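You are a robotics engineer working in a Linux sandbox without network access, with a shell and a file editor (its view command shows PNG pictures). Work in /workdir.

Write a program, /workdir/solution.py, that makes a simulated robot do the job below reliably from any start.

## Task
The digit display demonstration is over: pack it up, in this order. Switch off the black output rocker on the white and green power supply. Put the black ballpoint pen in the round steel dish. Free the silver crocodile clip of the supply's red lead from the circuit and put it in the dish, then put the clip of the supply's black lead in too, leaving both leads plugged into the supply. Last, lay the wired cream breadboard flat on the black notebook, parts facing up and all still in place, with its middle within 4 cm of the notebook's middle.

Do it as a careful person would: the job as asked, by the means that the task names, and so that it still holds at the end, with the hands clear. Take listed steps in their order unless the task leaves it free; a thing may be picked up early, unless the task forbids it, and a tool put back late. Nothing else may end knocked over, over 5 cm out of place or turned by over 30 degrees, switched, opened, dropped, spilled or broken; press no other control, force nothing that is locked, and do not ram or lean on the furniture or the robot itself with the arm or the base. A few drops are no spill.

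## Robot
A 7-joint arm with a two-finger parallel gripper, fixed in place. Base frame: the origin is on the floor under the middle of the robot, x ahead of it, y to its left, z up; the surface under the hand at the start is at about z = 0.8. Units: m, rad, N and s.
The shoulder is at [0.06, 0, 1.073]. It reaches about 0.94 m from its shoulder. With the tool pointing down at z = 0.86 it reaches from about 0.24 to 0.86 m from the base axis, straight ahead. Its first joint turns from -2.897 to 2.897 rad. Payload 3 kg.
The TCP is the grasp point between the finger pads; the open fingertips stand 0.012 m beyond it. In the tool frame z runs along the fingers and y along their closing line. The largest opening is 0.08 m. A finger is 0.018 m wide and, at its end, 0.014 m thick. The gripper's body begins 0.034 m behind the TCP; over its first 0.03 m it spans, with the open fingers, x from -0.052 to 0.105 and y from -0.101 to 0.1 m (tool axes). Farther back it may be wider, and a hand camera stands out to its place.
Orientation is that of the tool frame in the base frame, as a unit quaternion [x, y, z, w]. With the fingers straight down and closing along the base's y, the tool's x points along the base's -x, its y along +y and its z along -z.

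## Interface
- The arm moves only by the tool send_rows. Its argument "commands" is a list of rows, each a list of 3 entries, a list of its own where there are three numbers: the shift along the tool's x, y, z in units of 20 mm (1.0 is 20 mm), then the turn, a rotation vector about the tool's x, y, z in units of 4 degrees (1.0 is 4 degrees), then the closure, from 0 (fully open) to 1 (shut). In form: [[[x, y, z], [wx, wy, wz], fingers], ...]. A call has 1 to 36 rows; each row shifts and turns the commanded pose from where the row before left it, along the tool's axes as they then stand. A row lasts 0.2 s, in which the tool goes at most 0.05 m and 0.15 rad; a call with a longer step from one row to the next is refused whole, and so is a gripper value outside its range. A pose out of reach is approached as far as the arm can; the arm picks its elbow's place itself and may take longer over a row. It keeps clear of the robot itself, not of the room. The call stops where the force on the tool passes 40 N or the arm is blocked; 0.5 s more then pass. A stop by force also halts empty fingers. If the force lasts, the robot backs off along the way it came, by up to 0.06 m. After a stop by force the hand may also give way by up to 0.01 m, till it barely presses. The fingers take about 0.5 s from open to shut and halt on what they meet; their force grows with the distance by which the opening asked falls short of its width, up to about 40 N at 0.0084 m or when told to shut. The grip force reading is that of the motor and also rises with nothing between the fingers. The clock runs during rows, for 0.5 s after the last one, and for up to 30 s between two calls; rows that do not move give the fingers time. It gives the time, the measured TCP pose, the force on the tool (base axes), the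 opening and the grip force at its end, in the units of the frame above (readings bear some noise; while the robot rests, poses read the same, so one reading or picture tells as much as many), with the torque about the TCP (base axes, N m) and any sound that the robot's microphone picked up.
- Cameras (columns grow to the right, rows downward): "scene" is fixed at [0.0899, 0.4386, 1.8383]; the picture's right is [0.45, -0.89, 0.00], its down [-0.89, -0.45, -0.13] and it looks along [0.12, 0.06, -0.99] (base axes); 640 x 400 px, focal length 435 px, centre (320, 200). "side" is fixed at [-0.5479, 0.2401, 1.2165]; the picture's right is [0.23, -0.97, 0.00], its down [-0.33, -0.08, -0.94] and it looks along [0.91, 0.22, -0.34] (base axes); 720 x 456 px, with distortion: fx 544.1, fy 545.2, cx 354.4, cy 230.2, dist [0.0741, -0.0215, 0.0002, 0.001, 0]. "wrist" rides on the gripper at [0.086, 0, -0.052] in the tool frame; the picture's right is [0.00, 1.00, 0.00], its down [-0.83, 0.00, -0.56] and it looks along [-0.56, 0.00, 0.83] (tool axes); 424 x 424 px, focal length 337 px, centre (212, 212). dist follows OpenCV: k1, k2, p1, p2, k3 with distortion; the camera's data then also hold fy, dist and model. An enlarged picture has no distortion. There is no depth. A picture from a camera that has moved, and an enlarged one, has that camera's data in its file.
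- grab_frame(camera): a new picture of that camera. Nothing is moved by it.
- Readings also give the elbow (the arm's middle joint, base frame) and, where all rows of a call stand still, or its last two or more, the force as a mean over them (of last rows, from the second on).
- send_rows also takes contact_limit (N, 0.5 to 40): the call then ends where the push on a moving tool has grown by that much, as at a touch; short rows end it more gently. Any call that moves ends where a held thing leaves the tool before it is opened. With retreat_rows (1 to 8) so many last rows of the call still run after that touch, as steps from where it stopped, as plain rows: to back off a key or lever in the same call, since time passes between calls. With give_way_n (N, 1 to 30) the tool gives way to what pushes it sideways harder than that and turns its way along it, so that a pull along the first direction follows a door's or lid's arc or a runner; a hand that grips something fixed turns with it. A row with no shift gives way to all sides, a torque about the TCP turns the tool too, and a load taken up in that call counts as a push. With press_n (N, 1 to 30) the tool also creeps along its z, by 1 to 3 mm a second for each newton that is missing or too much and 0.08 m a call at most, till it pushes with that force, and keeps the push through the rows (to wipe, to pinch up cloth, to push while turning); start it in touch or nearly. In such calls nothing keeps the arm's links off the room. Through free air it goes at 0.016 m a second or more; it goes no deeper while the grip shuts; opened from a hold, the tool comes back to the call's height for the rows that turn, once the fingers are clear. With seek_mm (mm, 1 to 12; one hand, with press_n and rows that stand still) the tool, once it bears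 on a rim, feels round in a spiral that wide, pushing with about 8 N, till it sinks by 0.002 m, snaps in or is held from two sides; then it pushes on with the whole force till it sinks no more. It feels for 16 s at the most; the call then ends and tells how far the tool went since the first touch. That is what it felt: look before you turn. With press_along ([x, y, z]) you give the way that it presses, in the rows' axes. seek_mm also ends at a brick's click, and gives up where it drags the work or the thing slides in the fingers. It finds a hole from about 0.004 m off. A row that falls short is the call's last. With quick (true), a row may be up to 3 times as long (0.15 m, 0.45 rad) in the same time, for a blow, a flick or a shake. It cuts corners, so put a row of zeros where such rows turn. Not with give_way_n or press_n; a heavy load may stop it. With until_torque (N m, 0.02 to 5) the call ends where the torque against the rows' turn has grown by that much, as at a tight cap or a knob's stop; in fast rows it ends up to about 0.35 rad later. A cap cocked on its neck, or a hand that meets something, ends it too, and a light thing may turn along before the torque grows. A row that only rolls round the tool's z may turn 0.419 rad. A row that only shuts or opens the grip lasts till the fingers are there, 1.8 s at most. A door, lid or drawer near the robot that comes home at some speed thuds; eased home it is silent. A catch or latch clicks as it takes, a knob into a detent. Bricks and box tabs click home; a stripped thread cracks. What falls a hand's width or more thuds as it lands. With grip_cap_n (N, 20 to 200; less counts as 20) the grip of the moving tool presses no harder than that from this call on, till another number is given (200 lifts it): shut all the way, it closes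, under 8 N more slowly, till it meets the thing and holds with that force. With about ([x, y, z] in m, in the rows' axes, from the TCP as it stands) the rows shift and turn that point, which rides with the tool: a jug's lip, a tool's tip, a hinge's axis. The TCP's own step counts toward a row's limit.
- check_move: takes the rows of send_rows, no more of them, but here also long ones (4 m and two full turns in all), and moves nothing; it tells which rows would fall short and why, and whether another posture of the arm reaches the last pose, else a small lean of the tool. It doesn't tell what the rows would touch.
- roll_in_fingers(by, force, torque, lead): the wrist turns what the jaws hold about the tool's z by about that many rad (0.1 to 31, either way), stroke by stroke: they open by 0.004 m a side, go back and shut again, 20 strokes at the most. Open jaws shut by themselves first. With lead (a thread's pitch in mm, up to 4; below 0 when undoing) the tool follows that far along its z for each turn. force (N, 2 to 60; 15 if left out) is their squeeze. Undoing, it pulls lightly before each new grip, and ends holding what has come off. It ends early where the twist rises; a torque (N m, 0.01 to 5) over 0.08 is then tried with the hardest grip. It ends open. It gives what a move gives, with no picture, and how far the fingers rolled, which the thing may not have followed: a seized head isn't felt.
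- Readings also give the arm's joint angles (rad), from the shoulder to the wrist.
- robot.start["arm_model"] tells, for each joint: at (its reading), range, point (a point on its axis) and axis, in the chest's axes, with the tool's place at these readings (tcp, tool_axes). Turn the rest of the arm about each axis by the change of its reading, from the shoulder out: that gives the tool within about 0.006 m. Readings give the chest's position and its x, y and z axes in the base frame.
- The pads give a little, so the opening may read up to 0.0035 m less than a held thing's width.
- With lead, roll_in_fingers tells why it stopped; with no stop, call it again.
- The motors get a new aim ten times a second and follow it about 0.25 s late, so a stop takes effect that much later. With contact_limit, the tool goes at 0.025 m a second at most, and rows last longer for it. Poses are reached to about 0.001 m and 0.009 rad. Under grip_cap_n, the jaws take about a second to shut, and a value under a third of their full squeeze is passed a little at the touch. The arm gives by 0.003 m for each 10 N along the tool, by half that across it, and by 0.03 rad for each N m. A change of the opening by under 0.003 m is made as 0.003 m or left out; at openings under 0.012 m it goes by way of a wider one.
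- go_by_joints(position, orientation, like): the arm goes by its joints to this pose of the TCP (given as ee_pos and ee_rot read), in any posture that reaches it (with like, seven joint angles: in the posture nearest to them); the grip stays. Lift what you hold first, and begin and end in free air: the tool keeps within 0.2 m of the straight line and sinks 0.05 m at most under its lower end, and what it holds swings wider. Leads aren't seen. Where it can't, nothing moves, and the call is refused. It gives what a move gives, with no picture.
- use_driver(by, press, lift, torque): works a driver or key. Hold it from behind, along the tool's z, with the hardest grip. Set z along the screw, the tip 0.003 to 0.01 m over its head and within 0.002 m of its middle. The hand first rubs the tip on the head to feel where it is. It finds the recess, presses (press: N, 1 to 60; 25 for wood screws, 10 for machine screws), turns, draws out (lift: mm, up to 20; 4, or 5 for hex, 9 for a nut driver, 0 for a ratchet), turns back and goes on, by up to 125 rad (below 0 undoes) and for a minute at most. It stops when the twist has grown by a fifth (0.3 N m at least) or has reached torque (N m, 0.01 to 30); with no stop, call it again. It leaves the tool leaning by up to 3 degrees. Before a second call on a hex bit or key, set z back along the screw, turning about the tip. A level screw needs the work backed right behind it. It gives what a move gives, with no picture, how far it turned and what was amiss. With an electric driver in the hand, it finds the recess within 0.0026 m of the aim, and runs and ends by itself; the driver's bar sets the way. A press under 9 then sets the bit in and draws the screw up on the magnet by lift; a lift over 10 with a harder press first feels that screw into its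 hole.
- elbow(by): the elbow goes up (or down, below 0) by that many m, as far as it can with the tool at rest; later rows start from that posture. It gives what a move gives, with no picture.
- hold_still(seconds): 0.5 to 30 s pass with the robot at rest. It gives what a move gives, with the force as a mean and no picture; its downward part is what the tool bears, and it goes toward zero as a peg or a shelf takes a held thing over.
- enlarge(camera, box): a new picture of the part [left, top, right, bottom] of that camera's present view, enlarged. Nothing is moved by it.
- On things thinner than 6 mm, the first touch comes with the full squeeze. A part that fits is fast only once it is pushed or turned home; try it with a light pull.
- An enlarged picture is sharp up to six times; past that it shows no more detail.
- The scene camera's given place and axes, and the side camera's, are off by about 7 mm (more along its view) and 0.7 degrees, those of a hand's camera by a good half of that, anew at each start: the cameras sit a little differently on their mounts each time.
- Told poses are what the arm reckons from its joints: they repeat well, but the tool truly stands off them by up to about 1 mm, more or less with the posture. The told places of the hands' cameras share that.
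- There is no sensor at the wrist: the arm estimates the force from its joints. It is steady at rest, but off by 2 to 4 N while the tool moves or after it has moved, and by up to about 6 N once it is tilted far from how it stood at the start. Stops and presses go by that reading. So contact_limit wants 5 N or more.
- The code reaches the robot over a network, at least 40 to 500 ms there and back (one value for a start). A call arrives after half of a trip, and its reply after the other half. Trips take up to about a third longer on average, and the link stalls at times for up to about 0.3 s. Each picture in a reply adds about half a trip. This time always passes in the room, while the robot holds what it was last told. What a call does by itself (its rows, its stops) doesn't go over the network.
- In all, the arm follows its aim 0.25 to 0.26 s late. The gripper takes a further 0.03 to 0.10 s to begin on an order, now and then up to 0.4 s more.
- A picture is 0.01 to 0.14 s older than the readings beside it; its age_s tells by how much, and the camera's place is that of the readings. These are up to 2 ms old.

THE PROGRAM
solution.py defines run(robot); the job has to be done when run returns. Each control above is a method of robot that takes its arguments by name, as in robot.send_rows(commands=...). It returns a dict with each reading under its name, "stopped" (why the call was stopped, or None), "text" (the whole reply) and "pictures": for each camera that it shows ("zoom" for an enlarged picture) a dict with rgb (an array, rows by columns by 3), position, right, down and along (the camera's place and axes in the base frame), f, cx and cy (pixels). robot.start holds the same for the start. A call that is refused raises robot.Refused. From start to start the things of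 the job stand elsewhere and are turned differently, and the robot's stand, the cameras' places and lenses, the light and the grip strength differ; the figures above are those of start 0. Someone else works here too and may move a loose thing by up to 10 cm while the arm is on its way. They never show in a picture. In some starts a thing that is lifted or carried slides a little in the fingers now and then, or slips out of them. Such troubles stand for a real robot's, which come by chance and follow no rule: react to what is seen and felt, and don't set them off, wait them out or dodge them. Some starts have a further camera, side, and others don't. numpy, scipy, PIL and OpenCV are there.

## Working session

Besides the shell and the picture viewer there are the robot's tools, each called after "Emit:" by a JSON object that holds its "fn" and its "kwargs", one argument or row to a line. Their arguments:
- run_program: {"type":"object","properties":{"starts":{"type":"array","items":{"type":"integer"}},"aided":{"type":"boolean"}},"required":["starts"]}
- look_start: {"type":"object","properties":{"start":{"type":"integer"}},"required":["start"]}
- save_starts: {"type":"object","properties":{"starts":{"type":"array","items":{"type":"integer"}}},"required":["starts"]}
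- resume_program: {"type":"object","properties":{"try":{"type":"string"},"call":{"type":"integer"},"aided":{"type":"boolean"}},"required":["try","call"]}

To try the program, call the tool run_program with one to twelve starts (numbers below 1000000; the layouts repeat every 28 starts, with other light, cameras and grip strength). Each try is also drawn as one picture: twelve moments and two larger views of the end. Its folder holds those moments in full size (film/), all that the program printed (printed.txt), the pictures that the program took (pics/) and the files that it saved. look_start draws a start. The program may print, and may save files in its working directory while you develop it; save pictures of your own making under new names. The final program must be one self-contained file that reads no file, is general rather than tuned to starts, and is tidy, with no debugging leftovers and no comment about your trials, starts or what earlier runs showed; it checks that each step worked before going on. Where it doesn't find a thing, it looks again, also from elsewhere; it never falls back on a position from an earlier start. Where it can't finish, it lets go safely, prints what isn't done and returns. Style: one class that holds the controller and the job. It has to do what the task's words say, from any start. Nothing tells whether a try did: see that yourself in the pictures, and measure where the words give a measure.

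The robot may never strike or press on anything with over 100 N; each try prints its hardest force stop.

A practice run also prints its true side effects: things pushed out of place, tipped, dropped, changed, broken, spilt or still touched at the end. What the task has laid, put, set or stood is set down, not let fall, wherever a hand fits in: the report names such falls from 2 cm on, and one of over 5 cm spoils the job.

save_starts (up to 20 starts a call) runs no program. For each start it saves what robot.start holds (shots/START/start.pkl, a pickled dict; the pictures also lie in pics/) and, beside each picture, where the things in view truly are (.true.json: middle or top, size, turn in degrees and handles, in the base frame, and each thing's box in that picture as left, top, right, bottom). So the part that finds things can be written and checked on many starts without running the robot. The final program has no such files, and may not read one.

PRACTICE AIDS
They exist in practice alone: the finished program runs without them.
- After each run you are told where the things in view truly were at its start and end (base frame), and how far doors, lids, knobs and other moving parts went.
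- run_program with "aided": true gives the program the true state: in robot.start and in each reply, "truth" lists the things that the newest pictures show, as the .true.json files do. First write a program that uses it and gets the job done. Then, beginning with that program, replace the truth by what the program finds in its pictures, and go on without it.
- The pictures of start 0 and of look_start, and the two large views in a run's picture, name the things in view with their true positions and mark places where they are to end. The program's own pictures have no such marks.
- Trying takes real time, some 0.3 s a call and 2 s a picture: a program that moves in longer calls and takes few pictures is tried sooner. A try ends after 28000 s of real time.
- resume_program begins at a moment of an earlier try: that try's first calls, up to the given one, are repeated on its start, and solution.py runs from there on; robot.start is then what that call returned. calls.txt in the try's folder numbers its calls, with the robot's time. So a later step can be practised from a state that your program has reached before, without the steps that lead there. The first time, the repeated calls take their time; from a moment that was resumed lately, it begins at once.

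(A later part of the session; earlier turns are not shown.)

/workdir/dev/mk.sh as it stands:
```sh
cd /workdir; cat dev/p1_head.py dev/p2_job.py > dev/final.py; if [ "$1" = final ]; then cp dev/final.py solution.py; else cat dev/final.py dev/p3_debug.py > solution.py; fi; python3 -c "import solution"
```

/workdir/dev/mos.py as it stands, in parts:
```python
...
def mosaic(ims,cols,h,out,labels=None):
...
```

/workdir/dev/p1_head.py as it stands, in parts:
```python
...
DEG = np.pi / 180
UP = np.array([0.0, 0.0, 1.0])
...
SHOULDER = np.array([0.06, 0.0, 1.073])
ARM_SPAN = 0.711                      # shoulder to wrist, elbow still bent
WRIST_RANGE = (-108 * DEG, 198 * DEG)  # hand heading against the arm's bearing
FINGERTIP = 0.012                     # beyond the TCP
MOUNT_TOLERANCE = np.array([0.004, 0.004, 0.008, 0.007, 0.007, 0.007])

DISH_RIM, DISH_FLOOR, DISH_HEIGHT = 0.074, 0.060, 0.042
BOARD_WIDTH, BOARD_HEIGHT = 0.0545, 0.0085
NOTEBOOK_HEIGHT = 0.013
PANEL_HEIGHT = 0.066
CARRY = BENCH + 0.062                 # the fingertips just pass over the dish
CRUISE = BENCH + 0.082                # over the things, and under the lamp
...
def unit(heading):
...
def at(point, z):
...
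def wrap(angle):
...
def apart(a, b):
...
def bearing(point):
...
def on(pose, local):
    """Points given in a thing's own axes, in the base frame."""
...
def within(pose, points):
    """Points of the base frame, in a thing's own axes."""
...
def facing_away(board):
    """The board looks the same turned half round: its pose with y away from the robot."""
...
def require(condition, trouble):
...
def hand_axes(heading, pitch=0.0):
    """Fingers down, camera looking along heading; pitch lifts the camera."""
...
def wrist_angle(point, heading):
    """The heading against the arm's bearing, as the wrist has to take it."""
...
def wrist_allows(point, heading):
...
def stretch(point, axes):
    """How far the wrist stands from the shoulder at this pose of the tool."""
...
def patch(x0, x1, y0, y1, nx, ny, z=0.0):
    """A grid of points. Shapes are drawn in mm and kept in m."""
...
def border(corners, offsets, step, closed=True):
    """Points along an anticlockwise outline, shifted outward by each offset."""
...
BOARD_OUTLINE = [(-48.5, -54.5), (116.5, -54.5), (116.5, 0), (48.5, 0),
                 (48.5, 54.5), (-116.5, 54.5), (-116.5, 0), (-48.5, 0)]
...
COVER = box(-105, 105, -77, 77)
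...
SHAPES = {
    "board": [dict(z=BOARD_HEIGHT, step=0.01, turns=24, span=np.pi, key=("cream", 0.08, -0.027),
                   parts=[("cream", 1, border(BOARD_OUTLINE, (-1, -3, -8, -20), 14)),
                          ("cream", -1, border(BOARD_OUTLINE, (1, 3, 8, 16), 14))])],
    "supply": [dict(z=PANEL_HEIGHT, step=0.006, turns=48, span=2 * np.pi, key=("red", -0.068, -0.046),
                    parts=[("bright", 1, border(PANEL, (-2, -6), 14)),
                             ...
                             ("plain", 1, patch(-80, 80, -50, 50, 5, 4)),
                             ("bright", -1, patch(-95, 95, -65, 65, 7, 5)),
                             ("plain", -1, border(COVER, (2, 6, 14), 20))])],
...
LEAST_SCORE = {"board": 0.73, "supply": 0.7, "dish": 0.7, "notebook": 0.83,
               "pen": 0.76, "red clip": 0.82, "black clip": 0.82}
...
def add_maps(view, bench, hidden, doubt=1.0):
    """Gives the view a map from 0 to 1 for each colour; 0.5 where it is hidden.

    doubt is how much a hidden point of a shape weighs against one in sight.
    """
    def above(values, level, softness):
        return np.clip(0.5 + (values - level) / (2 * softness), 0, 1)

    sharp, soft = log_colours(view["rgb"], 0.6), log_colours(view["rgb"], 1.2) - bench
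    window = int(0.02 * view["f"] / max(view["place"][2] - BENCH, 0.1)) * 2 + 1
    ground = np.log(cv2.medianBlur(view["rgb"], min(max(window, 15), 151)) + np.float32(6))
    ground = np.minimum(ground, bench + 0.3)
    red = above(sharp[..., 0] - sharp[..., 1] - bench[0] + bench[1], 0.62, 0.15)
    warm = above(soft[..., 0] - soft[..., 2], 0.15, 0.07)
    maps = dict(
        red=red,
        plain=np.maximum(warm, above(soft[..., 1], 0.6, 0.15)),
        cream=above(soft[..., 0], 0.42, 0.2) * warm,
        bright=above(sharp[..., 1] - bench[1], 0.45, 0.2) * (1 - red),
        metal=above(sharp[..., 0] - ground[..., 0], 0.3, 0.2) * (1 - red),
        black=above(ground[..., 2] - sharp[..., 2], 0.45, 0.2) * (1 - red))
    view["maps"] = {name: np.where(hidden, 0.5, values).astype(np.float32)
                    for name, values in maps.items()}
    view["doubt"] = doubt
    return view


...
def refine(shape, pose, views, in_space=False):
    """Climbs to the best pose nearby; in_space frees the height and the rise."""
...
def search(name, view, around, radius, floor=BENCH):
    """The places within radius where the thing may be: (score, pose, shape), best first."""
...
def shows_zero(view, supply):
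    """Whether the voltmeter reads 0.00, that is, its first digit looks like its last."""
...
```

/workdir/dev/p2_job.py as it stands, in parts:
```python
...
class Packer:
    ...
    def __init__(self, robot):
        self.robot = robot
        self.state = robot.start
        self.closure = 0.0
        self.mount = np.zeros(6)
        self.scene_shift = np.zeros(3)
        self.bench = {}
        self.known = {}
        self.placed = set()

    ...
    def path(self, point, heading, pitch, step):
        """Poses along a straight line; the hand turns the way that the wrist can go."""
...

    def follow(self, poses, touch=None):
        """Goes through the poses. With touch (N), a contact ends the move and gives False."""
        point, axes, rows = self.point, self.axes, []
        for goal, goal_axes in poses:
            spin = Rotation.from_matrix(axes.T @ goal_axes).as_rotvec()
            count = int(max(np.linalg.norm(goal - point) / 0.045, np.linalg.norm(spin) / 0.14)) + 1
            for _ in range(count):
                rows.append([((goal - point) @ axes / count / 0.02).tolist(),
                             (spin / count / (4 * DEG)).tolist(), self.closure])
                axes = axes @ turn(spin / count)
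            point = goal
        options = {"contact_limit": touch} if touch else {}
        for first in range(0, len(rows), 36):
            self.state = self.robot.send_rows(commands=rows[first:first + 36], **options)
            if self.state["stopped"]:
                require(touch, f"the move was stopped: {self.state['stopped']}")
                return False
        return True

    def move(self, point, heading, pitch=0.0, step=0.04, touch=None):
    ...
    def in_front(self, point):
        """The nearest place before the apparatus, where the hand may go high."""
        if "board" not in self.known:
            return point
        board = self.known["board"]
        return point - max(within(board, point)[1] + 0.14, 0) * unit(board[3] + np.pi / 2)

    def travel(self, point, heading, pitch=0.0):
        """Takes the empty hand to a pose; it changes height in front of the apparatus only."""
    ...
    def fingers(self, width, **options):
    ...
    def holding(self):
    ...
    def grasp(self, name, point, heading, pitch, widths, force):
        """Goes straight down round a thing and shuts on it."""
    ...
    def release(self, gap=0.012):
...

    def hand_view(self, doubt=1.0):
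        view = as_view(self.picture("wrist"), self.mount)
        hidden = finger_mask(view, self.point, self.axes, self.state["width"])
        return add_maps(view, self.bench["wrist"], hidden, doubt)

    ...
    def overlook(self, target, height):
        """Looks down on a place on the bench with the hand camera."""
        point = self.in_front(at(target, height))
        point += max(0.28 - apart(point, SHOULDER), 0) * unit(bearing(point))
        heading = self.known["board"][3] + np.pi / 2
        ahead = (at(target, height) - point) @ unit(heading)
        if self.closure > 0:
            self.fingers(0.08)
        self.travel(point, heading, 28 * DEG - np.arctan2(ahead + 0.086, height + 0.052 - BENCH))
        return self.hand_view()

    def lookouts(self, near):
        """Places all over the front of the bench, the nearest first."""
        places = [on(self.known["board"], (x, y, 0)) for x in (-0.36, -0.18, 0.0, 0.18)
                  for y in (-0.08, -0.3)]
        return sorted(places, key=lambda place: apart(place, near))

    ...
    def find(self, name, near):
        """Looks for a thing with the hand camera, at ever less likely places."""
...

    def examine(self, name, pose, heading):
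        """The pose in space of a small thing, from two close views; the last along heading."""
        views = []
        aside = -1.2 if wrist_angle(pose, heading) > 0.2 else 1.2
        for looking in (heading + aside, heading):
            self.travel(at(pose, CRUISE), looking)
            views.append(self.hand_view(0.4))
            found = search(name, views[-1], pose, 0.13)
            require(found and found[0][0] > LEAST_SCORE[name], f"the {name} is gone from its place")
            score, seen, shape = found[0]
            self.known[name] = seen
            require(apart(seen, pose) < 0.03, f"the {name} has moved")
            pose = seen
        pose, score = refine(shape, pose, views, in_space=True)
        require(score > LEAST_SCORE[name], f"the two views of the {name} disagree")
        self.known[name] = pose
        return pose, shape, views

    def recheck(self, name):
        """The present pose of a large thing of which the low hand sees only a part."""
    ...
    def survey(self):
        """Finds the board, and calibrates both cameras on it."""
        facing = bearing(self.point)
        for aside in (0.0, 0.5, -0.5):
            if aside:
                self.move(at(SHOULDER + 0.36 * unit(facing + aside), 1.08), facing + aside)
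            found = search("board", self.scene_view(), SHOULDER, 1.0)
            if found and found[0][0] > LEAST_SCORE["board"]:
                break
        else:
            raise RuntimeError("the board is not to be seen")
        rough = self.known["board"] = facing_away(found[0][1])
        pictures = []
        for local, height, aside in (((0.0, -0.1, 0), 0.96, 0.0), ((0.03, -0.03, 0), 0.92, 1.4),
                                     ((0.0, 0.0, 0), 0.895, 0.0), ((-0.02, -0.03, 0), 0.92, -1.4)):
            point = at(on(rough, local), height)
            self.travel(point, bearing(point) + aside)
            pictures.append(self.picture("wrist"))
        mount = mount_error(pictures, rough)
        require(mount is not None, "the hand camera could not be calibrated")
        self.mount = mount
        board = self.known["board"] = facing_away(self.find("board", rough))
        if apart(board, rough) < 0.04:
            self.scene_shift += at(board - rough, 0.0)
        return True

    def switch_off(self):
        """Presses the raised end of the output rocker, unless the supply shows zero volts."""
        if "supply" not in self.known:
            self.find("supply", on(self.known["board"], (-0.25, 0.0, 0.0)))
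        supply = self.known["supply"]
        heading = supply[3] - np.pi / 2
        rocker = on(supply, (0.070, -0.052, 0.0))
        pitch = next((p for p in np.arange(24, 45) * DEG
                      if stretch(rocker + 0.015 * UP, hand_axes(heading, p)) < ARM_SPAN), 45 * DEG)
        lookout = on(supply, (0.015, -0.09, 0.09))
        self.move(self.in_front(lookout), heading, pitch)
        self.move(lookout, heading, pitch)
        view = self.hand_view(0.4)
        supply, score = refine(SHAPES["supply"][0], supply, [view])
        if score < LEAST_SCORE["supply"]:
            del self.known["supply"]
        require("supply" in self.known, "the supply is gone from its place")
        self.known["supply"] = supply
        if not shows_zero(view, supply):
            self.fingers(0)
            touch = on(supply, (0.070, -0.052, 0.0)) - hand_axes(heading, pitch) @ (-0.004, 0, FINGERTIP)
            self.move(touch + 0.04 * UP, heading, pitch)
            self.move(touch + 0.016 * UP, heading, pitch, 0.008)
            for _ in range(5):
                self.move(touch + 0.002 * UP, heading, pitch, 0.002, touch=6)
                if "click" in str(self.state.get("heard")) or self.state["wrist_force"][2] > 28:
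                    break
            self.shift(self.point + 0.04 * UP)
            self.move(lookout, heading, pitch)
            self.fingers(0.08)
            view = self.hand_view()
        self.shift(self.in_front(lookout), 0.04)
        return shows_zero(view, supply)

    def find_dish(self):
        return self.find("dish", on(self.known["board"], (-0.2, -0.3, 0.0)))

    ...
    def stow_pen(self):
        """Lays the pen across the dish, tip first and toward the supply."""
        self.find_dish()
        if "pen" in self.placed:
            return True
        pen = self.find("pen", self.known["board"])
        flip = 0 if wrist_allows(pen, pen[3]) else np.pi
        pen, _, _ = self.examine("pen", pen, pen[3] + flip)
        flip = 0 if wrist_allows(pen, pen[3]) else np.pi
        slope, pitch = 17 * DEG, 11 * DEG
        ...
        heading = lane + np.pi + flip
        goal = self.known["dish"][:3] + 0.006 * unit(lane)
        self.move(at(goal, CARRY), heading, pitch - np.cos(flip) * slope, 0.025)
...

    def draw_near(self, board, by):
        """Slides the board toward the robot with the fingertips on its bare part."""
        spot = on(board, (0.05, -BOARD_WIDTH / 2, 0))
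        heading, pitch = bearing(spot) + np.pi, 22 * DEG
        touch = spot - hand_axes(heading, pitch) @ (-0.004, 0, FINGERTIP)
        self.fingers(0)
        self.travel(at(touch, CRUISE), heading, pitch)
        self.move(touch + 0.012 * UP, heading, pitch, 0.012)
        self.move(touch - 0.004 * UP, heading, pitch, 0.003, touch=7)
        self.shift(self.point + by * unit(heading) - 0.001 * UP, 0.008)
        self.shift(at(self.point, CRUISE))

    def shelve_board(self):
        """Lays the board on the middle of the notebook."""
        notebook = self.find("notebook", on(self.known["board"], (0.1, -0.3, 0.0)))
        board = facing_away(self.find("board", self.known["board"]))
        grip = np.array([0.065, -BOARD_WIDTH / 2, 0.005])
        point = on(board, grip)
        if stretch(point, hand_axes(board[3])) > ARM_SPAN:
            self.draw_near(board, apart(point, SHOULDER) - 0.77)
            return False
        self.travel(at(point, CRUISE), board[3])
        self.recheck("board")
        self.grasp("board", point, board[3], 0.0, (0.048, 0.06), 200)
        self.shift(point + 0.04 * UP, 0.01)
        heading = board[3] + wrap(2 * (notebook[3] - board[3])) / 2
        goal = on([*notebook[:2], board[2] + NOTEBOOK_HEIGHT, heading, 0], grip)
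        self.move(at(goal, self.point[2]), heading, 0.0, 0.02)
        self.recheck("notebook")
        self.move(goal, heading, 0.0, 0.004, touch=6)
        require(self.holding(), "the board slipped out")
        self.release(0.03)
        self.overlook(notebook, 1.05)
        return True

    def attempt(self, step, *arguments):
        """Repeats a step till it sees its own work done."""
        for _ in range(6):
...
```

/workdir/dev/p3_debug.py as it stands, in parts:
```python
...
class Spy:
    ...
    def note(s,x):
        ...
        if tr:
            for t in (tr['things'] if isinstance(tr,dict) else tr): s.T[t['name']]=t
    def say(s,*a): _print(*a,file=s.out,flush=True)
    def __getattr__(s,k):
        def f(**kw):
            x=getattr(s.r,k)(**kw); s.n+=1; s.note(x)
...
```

```bash
cd /workdir && head -175 runs/009_start15/log.txt | cut -c1-150 | grep -v "^[0-9]* survey" | sed 's/overlook\///; s/travel\///; s/hand_view//' | head -165; cat > dev/pv.py <<'E'
import sys,pickle,glob; sys.path.insert(0,'dev')
from mos import *
# pv.py cols h run:idx,idx ...   (idx may be a substring of who)
ims=[];L=[]
for a in sys.argv[3:]:
    r,sel=a.split(':')
    for f in sorted(glob.glob('runs/%s/data.pkl'%r),key=lambda s:int(s.split('start')[1].split('/')[0])):
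        log=pickle.load(open(f,'rb'))['log']
        for k in sel.split(','):
            try: I=[int(k)%len(log)]
            except ValueError:
                if '..' in k: I=range(int(k.split('..')[0]),min(len(log),int(k.split('..')[1])+1))
                else:
                    I=[i for i,e in enumerate(log) if k.split('@')[0] in e['who']]
                    if '@' in k: I=I[int(k.split('@')[1]):][:1]
            for i in I:
                im=log[i]['pic']['rgb'][...,::-1].copy()
                if log[i]['cam']=='zoom': im=im[:,120:520].copy()
                ims.append(im); L.append('%s:%d %s'%(f.split('start')[1][:-9],i,log[i]['who'][:22]))
mosaic(ims,int(sys.argv[1]),int(sys.argv[2]),'/tmp/m.png',L)
E
```

```text
   search board [0.87, 0.66, 0.64, 0.64] [0.3965 0.7783 0.8085 0.0079 0.    ]
   search board [0.85, 0.85, 0.68, 0.62] [0.3833 0.7984 0.8085 3.1416 0.    ]
16 switch_off/find/likely_places/scene_sightings/scene_view PIC scene 6
   search supply [0.91, 0.6, 0.54, 0.54] [0.0209 0.9373 0.866  0.0079 0.    ]
17 switch_off/find/move [0.0219 0.6576 1.0604] h90 F [ 2.6  2.1 -2.5] w 0.08  
18 switch_off/find/ PIC wrist 7
   search supply [0.91, 0.56, 0.55, 0.54] [0.0192 0.9418 0.866  0.0039 0.    ]
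19 switch_off/move [0.0336 0.659  0.9555] h-90 F [ 1.7  0.2 -0.8] w 0.08  
20 switch_off/move [0.0343 0.8522 0.9554] h-90 F [ 0.9 -0.6 -0.3] w 0.08  
21 switch_off/ PIC wrist 8
   refine [0.0204 0.9395 0.866  0.     0.    ] 0.86
## digits 0.6182376
22 switch_off/fingers [0.0347 0.8522 0.9552] h-90 F [ 1.7 -1.2 -0.7] w 0.0  
23 switch_off/move [0.0899 0.8848 0.9192] h-90 F [ 0.4  0.7 -0.2] w 0.0  
24 switch_off/move [0.0902 0.8847 0.894 ] h-90 F [-0.3 -1.4 -2.7] w 0.0  
25 switch_off/move [0.0903 0.8848 0.8896] h-90 F [ 1.6 -1.4 -0.3] w 0.0 stopped in row 5: the force on the tool changed by as much as was asked; the c
26 switch_off/move [0.0901 0.8848 0.8896] h-90 F [ 1.9 -0.1  0.6] w 0.0 stopped in row 4: the force on the tool changed by as much as was asked; the c
27 switch_off/move [0.0904 0.8847 0.8896] h-90 F [ 3.  -0.5  0.9] w 0.0 stopped in row 4: the force on the tool changed by as much as was asked; the c
28 switch_off/move [0.0901 0.8844 0.8896] h-90 F [ 1.8 -0.9  0.8] w 0.0 stopped in row 4: the force on the tool changed by as much as was asked; the c
29 switch_off/move [0.0902 0.8847 0.8896] h-90 F [ 1.5 -0.8  0.4] w 0.0 stopped in row 3: the force on the tool changed by as much as was asked; the c
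30 switch_off/shift [0.0903 0.8846 0.9293] h-90 F [ 2.7  0.3 -2.2] w 0.0  
31 switch_off/move [0.0344 0.8525 0.956 ] h-90 F [ 1.1  0.1 -1.4] w 0.0  
32 switch_off/fingers [0.0346 0.8526 0.9558] h-90 F [ 1.4  0.1 -1.5] w 0.08  
33 switch_off/ PIC wrist 9
34 switch_off/shift [0.0348 0.6583 0.9556] h-90 F [ 0.8  1.3 -1.7] w 0.08  
## digits 0.5938728
35 switch_off/move [0.0348 0.6579 0.9559] h-90 F [ 0.6  0.5 -3.2] w 0.08  
36 switch_off/move [0.0359 0.8503 0.957 ] h-90 F [2.3 1.  0.1] w 0.08  
37 switch_off/ PIC wrist 10
   refine [0.0198 0.9397 0.866  0.     0.    ] 0.84
## digits 0.62513834
38 switch_off/fingers [0.036  0.8498 0.9561] h-90 F [2.4 0.1 0.5] w 0.0  
39 switch_off/move [0.0893 0.8853 0.9185] h-90 F [ 2.   0.7 -2.3] w 0.0  
40 switch_off/move [0.0893 0.8852 0.8953] h-90 F [ 3.1 -0.8 -1.1] w 0.0  
41 switch_off/move [0.0902 0.8851 0.8894] h-90 F [ 3.8 -0.3 -0.5] w 0.0 stopped in row 7: the force on the tool changed by as much as was asked; the c
42 switch_off/move [0.0902 0.8851 0.8894] h-90 F [ 3.8 -0.2 -0.3] w 0.0 stopped in row 4: the force on the tool changed by as much as was asked; the c
43 switch_off/move [0.0901 0.885  0.8894] h-90 F [3.7 0.1 0. ] w 0.0 stopped in row 4: the force on the tool changed by as much as was asked; the comm
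44 switch_off/move [0.0904 0.8853 0.8894] h-90 F [ 3.3 -0.6  0.4] w 0.0 stopped in row 3: the force on the tool changed by as much as was asked; the c
45 switch_off/move [0.0901 0.8852 0.8894] h-90 F [ 2.5 -2.   1.3] w 0.0 stopped in row 4: the force on the tool changed by as much as was asked; the c
46 switch_off/shift [0.0903 0.8851 0.9283] h-90 F [ 1.3 -0.8 -0.6] w 0.0  
47 switch_off/move [0.035  0.8497 0.9563] h-90 F [ 2.5  0.3 -0.1] w 0.0  
48 switch_off/fingers [0.0352 0.8497 0.9561] h-90 F [ 2.6  0.3 -0.2] w 0.08  
49 switch_off/ PIC wrist 11
50 switch_off/shift [0.0353 0.6576 0.9559] h-90 F [ 1.2  0.  -0.1] w 0.08  
## digits 0.65252227
51 switch_off/move [0.0348 0.6591 0.9558] h-90 F [ 2.3 -0.2 -0.3] w 0.08  
52 switch_off/move [0.0344 0.8493 0.9561] h-90 F [ 0.8  0.3 -0.2] w 0.08  
53 switch_off/ PIC wrist 12
   refine [ 0.0201  0.9397  0.866  -0.0039  0.    ] 0.84
## digits 0.6574866
54 switch_off/fingers [0.0345 0.8494 0.9558] h-90 F [ 1.1 -0.2 -2. ] w 0.0  
55 switch_off/move [0.0894 0.8851 0.9202] h-90 F [ 2.1  0.5 -1.2] w 0.0  
56 switch_off/move [0.09   0.8851 0.893 ] h-90 F [ 2.5 -0.3 -1.1] w 0.0  
57 switch_off/move [0.091  0.8852 0.8893] h-90 F [ 2.4  1.5 -0.6] w 0.0 stopped in row 7: the force on the tool changed by as much as was asked; the c
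58 switch_off/move [0.0906 0.885  0.8893] h-90 F [ 1.8  1.3 -0.1] w 0.0 stopped in row 3: the force on the tool changed by as much as was asked; the c
59 switch_off/move [0.0906 0.8848 0.8894] h-90 F [ 1.9  0.5 -0.2] w 0.0 stopped in row 4: the force on the tool changed by as much as was asked; the c
60 switch_off/move [0.0905 0.8845 0.8894] h-90 F [ 2.5 -0.2  0.2] w 0.0 stopped in row 4: the force on the tool changed by as much as was asked; the c
61 switch_off/move [0.0907 0.885  0.8892] h-90 F [ 4.8 -0.4  2.2] w 0.0 stopped in row 4: the force on the tool changed by as much as was asked; the c
62 switch_off/shift [0.0901 0.8849 0.9284] h-90 F [ 0.9  0.9 -1.9] w 0.0  
63 switch_off/move [0.035  0.85   0.9564] h-90 F [ 1.1  2.4 -0.4] w 0.0  
64 switch_off/fingers [0.0347 0.8497 0.9565] h-90 F [ 1.7  2.1 -0.4] w 0.0797  
65 switch_off/ PIC wrist 13
66 switch_off/shift [0.0351 0.6591 0.9566] h-90 F [ 2.3  0.3 -0.2] w 0.0797  
## digits 0.5898921
67 switch_off/move [0.0353 0.6584 0.9558] h-90 F [ 2.1  0.  -0.4] w 0.0797  
68 switch_off/move [0.0345 0.8499 0.955 ] h-90 F [ 3.5  2.5 -2.3] w 0.0797  
69 switch_off/ PIC wrist 14
   refine [0.0201 0.9394 0.866  0.     0.    ] 0.84
## digits 0.6986303
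70 switch_off/fingers [0.0347 0.8498 0.955 ] h-90 F [ 4.   2.  -2.5] w 0.0  
71 switch_off/move [0.0893 0.8847 0.9187] h-90 F [ 2.6 -1.6 -0.3] w 0.0  
72 switch_off/move [0.0909 0.8845 0.8944] h-90 F [ 1.9  1.8 -2. ] w 0.0  
73 switch_off/move [0.0911 0.8848 0.8896] h-90 F [ 2.3  0.  -0.6] w 0.0 stopped in row 5: the force on the tool changed by as much as was asked; the c
74 switch_off/move [0.0898 0.8853 0.8895] h-90 F [ 1.8 -0.7  0.6] w 0.0 stopped in row 4: the force on the tool changed by as much as was asked; the c
75 switch_off/move [0.0913 0.884  0.8857] h-90 F [ 3.2  0.2 -0.6] w 0.0 stopped in row 5: the force on the tool changed by as much as was asked; the c
76 switch_off/shift [0.0903 0.8849 0.9251] h-90 F [ 1.5  1.6 -2.6] w 0.0  
77 switch_off/move [0.0349 0.8493 0.9556] h-91 F [ 1.8 -0.5 -1.4] w 0.0  
78 switch_off/fingers [0.0347 0.8494 0.956 ] h-90 F [ 1.3 -0.3 -0.8] w 0.08  
79 switch_off/ PIC wrist 15
80 switch_off/shift [0.0358 0.6579 0.956 ] h-91 F [ 2.8  2.1 -1.7] w 0.08  
## digits 0.99548465
81 stow_pen/find_dish/find/likely_places/scene_sightings/scene_view PIC scene 16
   search dish [0.65, 0.65, 0.64, 0.63] [0.3634 0.5094 0.842  0.     0.    ]
82 stow_pen/find_dish/find/move [0.1831 0.4999 0.9614] h90 F [ 0.9  0.5 -2.6] w 0.08  
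83 stow_pen/find_dish/find/ PIC wrist 17
   search dish [0.66, 0.66, 0.66, 0.66] [0.038  0.4858 0.842  0.     0.    ]
84 stow_pen/find_dish/find/move [0.0379 0.485  0.9599] h90 F [ 1.9 -1.  -1.5] w 0.08  
85 stow_pen/find_dish/find/ PIC wrist 18
   search dish [0.86, 0.86, 0.86, 0.86] [0.0345 0.4865 0.842  0.     0.    ]
86 stow_pen/find/likely_places/scene_sightings/scene_view PIC scene 19
87 stow_pen/find/likely_places/scene_sightings/scene_view PIC zoom 20
   search pen [0.88, 0.85, 0.85, 0.78] [0.3826 0.7098 0.808  1.7893 0.    ]
88 stow_pen/find/move [0.3829 0.6584 0.9602] h90 F [ 0.4  1.2 -1. ] w 0.08  
89 stow_pen/find/ PIC wrist 21
   search pen [0.84, 0.84, 0.84, 0.71] [0.3839 0.7073 0.808  1.7691 0.    ]
90 stow_pen/examine/move [0.3838 0.6584 0.8818] h32 F [1.5 0.4 0. ] w 0.08  
91 stow_pen/examine/move [0.3851 0.7075 0.8824] h33 F [ 2.4 -0.4 -1.6] w 0.08  
92 stow_pen/examine/ PIC wrist 22
   search pen [0.8, 0.79, 0.79, 0.75] [0.3828 0.702  0.808  4.8562 0.    ]
93 stow_pen/examine/move [0.3812 0.7016 0.8816] h102 F [ 1.  -1.1 -2.6] w 0.08  
94 stow_pen/examine/ PIC wrist 23
   search pen [0.84, 0.83, 0.75, 0.73] [0.3806 0.7158 0.808  1.8235 0.    ]
   refine [0.3813 0.7133 0.8042 1.7907 0.1766] 0.82
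95 stow_pen/fingers [0.3817 0.7015 0.8818] h101 F [ 1.8 -0.4 -2.3] w 0.0322  
96 stow_pen/grasp/move [0.3809 0.7135 0.8819] h103 F [ 3.   0.2 -0.3] w 0.0322  
97 stow_pen/grasp/move [0.3811 0.7132 0.8331] h103 F [ 1.   0.5 -1.4] w 0.0322  
98 stow_pen/grasp/move [0.3823 0.7128 0.8139] h103 F [0.6 0.1 1.9] w 0.0322  
99 stow_pen/grasp/fingers [0.3821 0.7134 0.814 ] h103 F [1.  0.7 2.2] w 0.0115  
100 stow_pen/shift [0.3812 0.7128 0.8609] h103 F [ 0.7  0.4 -1.6] w 0.0115  
101 stow_pen/move [0.0341 0.4823 0.8632] h92 F [ 1.6  2.9 -1.5] w 0.0115  
102 stow_pen/recheck/ PIC wrist 24
   refine [0.039  0.4837 0.842  0.     0.    ] 0.75
## recheck dish 0.7531908275290585 0.005310593187206106
103 stow_pen/move [0.0341 0.481  0.8451] h92 F [-0.8 -0.4 -0.8] w 0.0115  
104 stow_pen/move [0.034  0.4809 0.8363] h92 F [1.3 2.2 0.7] w 0.0114 stopped in row 4: the force on the tool changed by as much as was asked; the com
105 stow_pen/release/fingers [0.0341 0.4806 0.8364] h92 F [1.4 1.7 1.1] w 0.0234  
106 stow_pen/release/shift [0.0345 0.4801 0.8819] h92 F [ 0.4 -1.   0.6] w 0.0234  
107 stow_pen/find_dish/find/fingers [0.0344 0.4802 0.8818] h92 F [ 0.2 -1.   0.7] w 0.08  
108 stow_pen/find_dish/find/move [0.035  0.4864 0.9608] h90 F [ 1.1 -1.4 -2.5] w 0.08  
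109 stow_pen/find_dish/find/ PIC wrist 25
   search dish [0.86, 0.86, 0.86, 0.86] [0.0374 0.4851 0.842  0.     0.    ]
110 stow_clip/find_dish/find/move [0.037  0.486  0.9594] h90 F [ 1.  -2.2 -2.2] w 0.08  
111 stow_clip/find_dish/find/ PIC wrist 26
   search dish [0.86, 0.86, 0.86, 0.86] [0.0374 0.4853 0.842  0.     0.    ]
112 stow_clip/find/likely_places/scene_sightings/scene_view PIC scene 27
113 stow_clip/find/likely_places/scene_sightings/scene_view PIC zoom 28
   search red clip [0.95, 0.83, 0.73, 0.71] [0.3267 0.692  0.8035 1.3341 0.    ]
114 stow_clip/find/move [0.3265 0.6592 0.9606] h90 F [-0.5  0.7  0.3] w 0.08  
115 stow_clip/find/ PIC wrist 29
   search red clip [0.99, 0.88, 0.76, 0.75] [0.3267 0.6921 0.8035 1.3121 0.    ]
116 stow_clip/examine/move [0.3267 0.6929 0.882 ] h-177 F [ 1.2 -0.4  0.3] w 0.08  
117 stow_clip/examine/ PIC wrist 30
   search red clip [0.99, 0.93, 0.78, 0.74] [0.3256 0.69   0.8035 1.3614 0.    ]
118 stow_clip/examine/move [0.3255 0.6896 0.8822] h-109 F [ 1.3  0.9 -1.8] w 0.08  
119 stow_clip/examine/ PIC wrist 31
   search red clip [0.99, 0.88, 0.75, 0.73] [0.3255 0.6893 0.8035 1.2964 0.    ]
   refine [0.3259 0.6894 0.8051 1.3059 0.0681] 0.99
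120 stow_clip/fingers [0.3256 0.6896 0.8818] h-109 F [ 1.3  0.8 -1.9] w 0.0262  
121 stow_clip/grasp/move [0.3288 0.6893 0.8825] h-109 F [ 0.3  0.8 -1.5] w 0.0262  
122 stow_clip/grasp/move [0.3299 0.6896 0.8329] h-109 F [ 2.9 -2.2  0. ] w 0.0262  
123 stow_clip/grasp/move [0.3294 0.6893 0.8143] h-109 F [ 0.1 -0.4 -0.8] w 0.0262  
124 stow_clip/grasp/fingers [0.3295 0.6893 0.8141] h-109 F [ 0.1 -0.4 -0.9] w 0.0052  
125 stow_clip/shift [0.3256 0.6754 0.8153] h-109 F [2.1 0.2 0.2] w 0.0052  
126 stow_clip/shift [0.3267 0.6746 0.8623] h-109 F [ 1.4 -0.2 -1.5] w 0.0052  
127 stow_clip/ PIC wrist 32
128 stow_clip/move [-0.0017  0.5969  0.8635] h93 F [ 1.1 -0.3  1. ] w 0.0052  
129 stow_clip/move [0.006 0.441 0.862] h93 F [-0.6 -1.1 -1. ] w 0.0052  
130 stow_clip/recheck/ PIC wrist 33
   refine [0.0352 0.4832 0.842  0.     0.    ] 0.85
## recheck dish 0.8464301968887377 0.0030594117081556597
131 stow_clip/move [0.005  0.4755 0.8578] h92 F [ 3.1 -0.2 -1.6] w 0.0052  
132 stow_clip/move [0.0048 0.4765 0.8279] h93 F [ 2.5  0.4 -0.1] w 0.0052 stopped in row 8: the force on the tool changed by as much as was asked; the
133 stow_clip/ PIC wrist 34
134 stow_clip/release/fingers [0.0049 0.4766 0.8279] h93 F [ 2.4  0.8 -0.9] w 0.0172  
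135 stow_clip/release/shift [0.0047 0.4761 0.8814] h92 F [ 2.   0.  -1.2] w 0.0172  
136 stow_clip/find_dish/find/fingers [0.0045 0.4762 0.8814] h92 F [ 1.9  0.  -1.4] w 0.0798  
137 stow_clip/find_dish/find/move [0.0377 0.4846 0.9611] h90 F [ 1.8 -0.4 -2.4] w 0.0798  
138 stow_clip/find_dish/find/ PIC wrist 35
   search dish [0.86, 0.86, 0.86, 0.68] [0.0375 0.4852 0.842  0.     0.    ]
139 stow_clip/find_dish/find/move [0.0372 0.4859 0.9593] h90 F [ 1.7 -1.  -1.8] w 0.0798  
```

```bash
cd /workdir && grep -n "draw_near" runs/009_start15/log.txt | cut -c1-130; grep "search notebook" runs/009_start15/log.txt | head -8; python3 dev/pv.py 6 300 009_start15:8,22,24,25,32..35,41..50,-2,-1
```

```text
222:174 shelve_board/draw_near/fingers [0.3834 0.6579 0.9992] h90 F [ 1.4 -1.3 -1.8] w 0.0  
223:175 shelve_board/draw_near/travel/move [0.42   0.8567 0.9165] h-150 F [ 2.7 -0.5 -4.1] w 0.0  
224:176 shelve_board/draw_near/travel/move [0.4326 0.7687 0.8821] h-116 F [ 0.8 -0.3 -0.4] w 0.0  
225:177 shelve_board/draw_near/move [0.4342 0.7685 0.833 ] h-116 F [-0.3  1.1 -1.5] w 0.0  
226:178 shelve_board/draw_near/move [0.4341 0.7704 0.823 ] h-116 F [ 1.  -0.5 -1.2] w 0.0 stopped in row 6: the force on the tool 
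227:179 shelve_board/draw_near/shift [0.3937 0.686  0.8212] h-116 F [ 1.7  0.  -0.7] w 0.0  
228:180 shelve_board/draw_near/shift [0.3938 0.6858 0.8812] h-116 F [ 0.2 -0.3 -2. ] w 0.0  
   search notebook [0.9, 0.9, 0.9, 0.78] [0.3886 0.4479 0.813  1.9251 0.    ]
   search notebook [0.93, 0.93, 0.93, 0.75] [0.3873 0.4418 0.813  1.9199 0.    ]
   search notebook [] 
   search notebook [0.75, 0.74, 0.73, 0.71] [0.0227 0.284  0.813  3.1259 0.    ]
   search notebook [] 
   search notebook [0.75, 0.75, 0.74, 0.73] [ 0.0017  0.2872  0.813  -0.082   0.    ]
   search notebook [0.58, 0.58, 0.58, 0.57] [0.5472 0.9507 0.813  3.0439 0.    ]
   search notebook [0.75, 0.75, 0.74, 0.73] [0.0026 0.2866 0.813  3.0491 0.    ]
```

View /tmp/m.png

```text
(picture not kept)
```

```bash
cd /workdir && ls dev && wc -l dev/p*.py && sed -n 176,221p runs/009_start15/log.txt | grep -v PIC | cut -c1-120 | sed 's/overlook\///; s/travel\///' | tail -26
```

```text
base.py
cal.py
e1.py
e2.py
e3.py
e4.py
final.py
mk.sh
mos.py
p1_head.py
p2_job.py
p3_debug.py
pv.py
t_cal.py
t_scene.py
t_wrist.py
v1.py
v2.py
v3.py
v4.py
v5.py
v6.py
v7.py
  434 dev/p1_head.py
  435 dev/p2_job.py
   41 dev/p3_debug.py
   20 dev/pv.py
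  930 total
148 stow_clip/examine/move [0.1319 0.8006 0.8834] h169 F [0.9 2.  1. ] w 0.0798  
   search black clip [1.0, 0.87, 0.76, 0.75] [0.13   0.7997 0.8035 0.3173 0.    ]
   refine [0.1313 0.7996 0.8052 0.311  0.022 ] 0.98
150 stow_clip/fingers [0.1309 0.8006 0.8821] h169 F [ 1.5  1.3 -0.1] w 0.0259  
151 stow_clip/grasp/move [0.133  0.796  0.8817] h164 F [ 0.6 -1.6 -0.1] w 0.0259  
152 stow_clip/grasp/move [0.1339 0.797  0.8347] h164 F [ 2.4 -1.5 -0.1] w 0.0259  
153 stow_clip/grasp/move [0.1334 0.7967 0.8144] h164 F [ 2.4 -0.8  1. ] w 0.0259  
154 stow_clip/grasp/fingers [0.1336 0.7963 0.8138] h164 F [ 3.2  0.2 -0.2] w 0.0052  
155 stow_clip/shift [0.1337 0.7964 0.8611] h164 F [1.1 0.9 0. ] w 0.0052  
157 stow_clip/shift [0.1341 0.658  0.8615] h164 F [ 0.2  0.6 -0.3] w 0.0052  
158 stow_clip/move [0.0654 0.5985 0.8626] h93 F [ 3.3 -1.4 -1.3] w 0.0052  
159 stow_clip/move [0.0713 0.4438 0.8612] h92 F [ 2.4 -1.1 -2.2] w 0.0052  
   refine [0.0377 0.4837 0.842  0.     0.    ] 0.85
## recheck dish 0.8537756247374589 0.0016638509548634463
161 stow_clip/move [0.0702 0.4781 0.858 ] h92 F [ 1.6 -0.9 -1.1] w 0.0052  
162 stow_clip/move [0.0699 0.48   0.8311] h92 F [ 1.7  0.9 -0.4] w 0.0053 stopped in row 8: the force on the tool change
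164 stow_clip/release/fingers [0.0699 0.4793 0.8314] h92 F [ 1.8  1.1 -0.4] w 0.0173  
165 stow_clip/release/shift [0.0705 0.4788 0.8816] h92 F [ 0.3  0.2 -1.4] w 0.0173  
166 stow_clip/find_dish/find/fingers [0.0705 0.4788 0.8814] h92 F [ 0.3  0.  -1.5] w 0.08  
167 stow_clip/find_dish/find/move [0.0366 0.4849 0.9606] h90 F [ 1.4 -0.5 -1.4] w 0.08  
   search dish [0.85, 0.85, 0.85, 0.67] [0.0356 0.4839 0.842  0.     0.    ]
   search notebook [0.9, 0.9, 0.9, 0.78] [0.3886 0.4479 0.813  1.9251 0.    ]
170 shelve_board/find/move [0.3886 0.4493 1.0477] h90 F [-0.5 -0.4 -1.5] w 0.08  
   search notebook [0.93, 0.93, 0.93, 0.75] [0.3873 0.4418 0.813  1.9199 0.    ]
172 shelve_board/find/move [0.383  0.6582 0.999 ] h90 F [ 1.2 -1.5 -2. ] w 0.08  
   search board [0.87, 0.87, 0.66, 0.63] [0.3844 0.7974 0.8085 3.1337 0.    ]
```

```bash
cd /workdir && cat > dev/ed.py <<'E'
import re
def edit(path,*pairs):
    s=open(path).read()
    for a,b in pairs:
        assert s.count(a)==1,(s.count(a),a)
        s=s.replace(a,b)
    open(path,'w').write(s)
def method(path,name,text):
    s=open(path).read()
    m=re.search(r'^( *)def %s\(.*?\n(?=\n+\1?(def |@|# ---|class )|\Z)'%name,s,re.S|re.M); assert m,name
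    open(path,'w').write(s[:m.start()]+text.lstrip('\n')+s[m.end():])
J='dev/p2_job.py'; H='dev/p1_head.py'; D='dev/p3_debug.py'
E
cat > /tmp/e.py <<'E'
import sys; sys.path.insert(0,'dev')
from ed import *
edit(H,('("bright", -1, patch(-95, 95, -65, 65, 7, 5)),','("bright", -1, border(COVER, (-8,), 20)),'))
edit(J,('''        self.known = {}
''','''        self.site = None
        self.known = {}
'''),
('def follow(self, poses, touch=None):','def follow(self, poses, touch=None, **options):'),
('''        options = {"contact_limit": touch} if touch else {}
''','''        if touch:
            options["contact_limit"] = touch
'''),
('''        if "board" not in self.known:
            return point
        board = self.known["board"]
        return point - max(within(board, point)[1] + 0.14, 0) * unit(board[3] + np.pi / 2)
''','''        if self.site is None:
            return point
        return point - max(within(self.site, point)[1] + 0.14, 0) * unit(self.site[3] + np.pi / 2)
'''),
('heading = self.known["board"][3] + np.pi / 2','heading = self.site[3] + np.pi / 2'),
('places = [on(self.known["board"], (x, y, 0))','places = [on(self.site, (x, y, 0))'),
('rough = self.known["board"] = facing_away(found[0][1])','rough = self.site = self.known["board"] = facing_away(found[0][1])'),
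('board = self.known["board"] = facing_away(self.find("board", rough))','board = self.site = facing_away(self.find("board", rough))'),
('on(self.known["board"], (-0.2, -0.3, 0.0))','on(self.site, (-0.2, -0.3, 0.0))'),
('+ 0.006 * unit(lane)','+ 0.002 * unit(lane)'),
)
method(J,'shift','''
    def shift(self, point, step=0.02, touch=None, **options):
        """A straight move without turning."""
        places = np.linspace(self.point, point, int(np.linalg.norm(point - self.point) / step) + 2)
        return self.follow([(place, self.axes) for place in places[1:]], touch, **options)
''')
method(J,'examine','''
    def examine(self, name, pose, heading):
        """The pose in space of a small thing, from two close views; the last along heading."""
        views, sightings = [], []
        aside = -1.4 if wrist_angle(pose, heading) > 0.0 else 1.4
        for looking in (heading + aside, heading):
            self.travel(at(pose, CRUISE), looking)
            views.append(self.hand_view(0.4))
            found = search(name, views[-1], pose, 0.13)
            require(found and found[0][0] > LEAST_SCORE[name] - 0.03, f"the {name} is gone")
            self.known[name] = found[0][1]
            require(apart(found[0][1], pose) < 0.03, f"the {name} has moved")
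            sightings += found[:3]
        pose, score, shape = max(((*refine(shape, seen, views, in_space=True), shape)
                                  for _, seen, shape in sightings), key=lambda fit: fit[1])
        require(score > LEAST_SCORE[name], f"the two views of the {name} disagree")
        self.known[name] = pose
        return pose, shape, views
''')
method(J,'switch_off','''
    def switch_off(self):
        """Presses the raised end of the output rocker, ever harder, till the supply shows 0 V."""
        supply = self.find("supply", on(self.site, (-0.25, 0.0, 0.0)))
        rocker = (0.070, -0.052, 0.0)
        heading, pitch = supply[3] - np.pi / 2, 24 * DEG
        while pitch < 45 * DEG and stretch(on(supply, rocker), hand_axes(heading, pitch)) > ARM_SPAN:
            pitch += DEG
        lookout = on(supply, (0.015, -0.06, 0.1))
        self.move(self.in_front(lookout), heading, pitch)
        self.move(lookout, heading, pitch)
        view = self.hand_view(0.4)
        supply, score = refine(SHAPES["supply"][0], supply, [view])
        require(score > LEAST_SCORE["supply"], "the supply is gone")
        self.known["supply"] = supply
        press = on(supply, rocker) - hand_axes(heading, pitch) @ LEANING_TIP
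        self.fingers(0)
        for force in (8, 13, 20, 30):
            if shows_zero(view, supply):
                break
            self.move(press + 0.04 * UP, heading, pitch)
            self.move(press + 0.018 * UP, heading, pitch, 0.008)
            self.move(press - 0.004 * UP, heading, pitch, 0.002, touch=force)
            self.shift(press + 0.04 * UP)
            self.move(lookout, heading, pitch)
            view = self.hand_view()
        self.shift(self.in_front(lookout), 0.04)
        return shows_zero(view, supply)
''')
method(J,'draw_near','''
    def draw_near(self, board, by):
        """Slides the board toward the robot, with the fingertips on a bare part of it."""
        spot = on(board, (0.05, -BOARD_WIDTH / 2, 0))
        heading, pitch = bearing(spot) + np.pi, 22 * DEG
        press = spot - hand_axes(heading, pitch) @ LEANING_TIP
        self.fingers(0)
        self.travel(at(press, CRUISE), heading, pitch)
        self.move(press + 0.012 * UP, heading, pitch, 0.012)
        self.move(press - 0.004 * UP, heading, pitch, 0.003, touch=6)
        self.shift(self.point + by * unit(heading), 0.008, press_n=8, press_along=(-UP @ self.axes).tolist())
        self.shift(at(self.point, CRUISE))

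    def board_route(self, board, notebook):
        """The hand's poses (point, heading) that bring the board over the notebook.

        The board ends as nearly along the notebook as the wrist and the dish allow.
        """
        outline, options = border(BOARD_OUTLINE, (0,), 12), []
        for swing, flip in itertools.product(np.arange(-110, 111, 2) * DEG, (0, np.pi)):
            end = np.array([*notebook[:2], board[2], board[3] + swing, 0])
            turned = np.r_[0.3 * board[:3] + 0.7 * end[:3], end[3:]]
            route = [(on(pose, BOARD_GRIP), pose[3] + flip) for pose in (board, turned, end)]
            if all(wrist_allows(*stop) for stop in route):
                poses = np.r_[np.linspace(board, turned, 8), np.linspace(turned, end, 4)]
                gap = min(np.linalg.norm((on(pose, outline) - self.known["dish"][:3])[:, :2], axis=1).min()
                          for pose in poses) - DISH_RIM
                askew = abs(wrap(2 * (end[3] - notebook[3]))) / 2
                options.append((askew ** 2 + 0.15 * abs(swing) + 50 * max(0.025 - gap, 0), route))
        return min(options, key=lambda option: option[0])[1]
''')
method(J,'shelve_board','''
    def shelve_board(self):
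        """Lays the board on the middle of the notebook."""
        notebook = self.find("notebook", on(self.site, (0.1, -0.3, 0.0)))
        board = facing_away(self.find("board", self.site))
        if apart(board, notebook) < 0.025:
            return True
        point = on(board, BOARD_GRIP)
        if stretch(point, hand_axes(board[3])) > ARM_SPAN:
            self.draw_near(board, apart(point, SHOULDER) - 0.77)
            return False
        (point, heading), *onward = self.board_route(board, notebook)
        self.travel(at(point, CRUISE), heading)
        self.recheck("board")
        self.grasp("board", point, heading, 0.0, (0.048, 0.06), 200)
        self.shift(point + 0.04 * UP, 0.01)
        for point, heading in onward:
            self.move(point + 0.04 * UP, heading, 0.0, 0.02)
        self.recheck("notebook")
        self.move(point + (NOTEBOOK_HEIGHT - 0.001) * UP, heading, 0.0, 0.004, touch=6)
        require(self.holding(), "the board slipped out")
        self.known["board"] = notebook
        self.release(0.03)
        return False
''')
edit(H,('FINGERTIP = 0.012                     # beyond the TCP\n','LEANING_TIP = (-0.004, 0.0, 0.012)    # where shut, leaning fingers touch, in tool axes\n'),
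('NOTEBOOK_HEIGHT = 0.013\n','BOARD_GRIP = (0.065, -BOARD_WIDTH / 2, 0.005)  # across the bare end of its nearer half\nNOTEBOOK_HEIGHT = 0.013\n'),
('''    ground = np.minimum(ground, bench + 0.3)
''',''),
('black=above(ground[..., 2] - sharp[..., 2], 0.45, 0.2)','black=above(np.minimum(ground[..., 2], bench[2] + 0.3) - sharp[..., 2], 0.45, 0.2)'))
edit(D,('''            for t in (tr['things'] if isinstance(tr,dict) else tr): s.T[t['name']]=t
''','''            for t in (tr['things'] if isinstance(tr,dict) else tr):
                o=s.T.get(t['name']); s.T[t['name']]=t
                if o and t['name'] in('ballpoint pen','steel parts dish','notebook','wired breadboard','red lead alligator clip','black lead alligator clip','bench power supply') and np.linalg.norm(np.subtract(o['centre'],t['centre']))>.004: s.say('   TRUE',t['name'],o['centre'],'->',t['centre'],t.get('yaw'),t.get('tilt'))
'''))
edit('dev/pv.py',("im=im[:,120:520].copy()","im=im[:,120:520].copy()\n                if log[i]['cam']=='scene': im=np.vstack([im,np.zeros((240,640,3),'u1')])"))
E
python3 /tmp/e.py && sh dev/mk.sh
```

```text
(no output)
```

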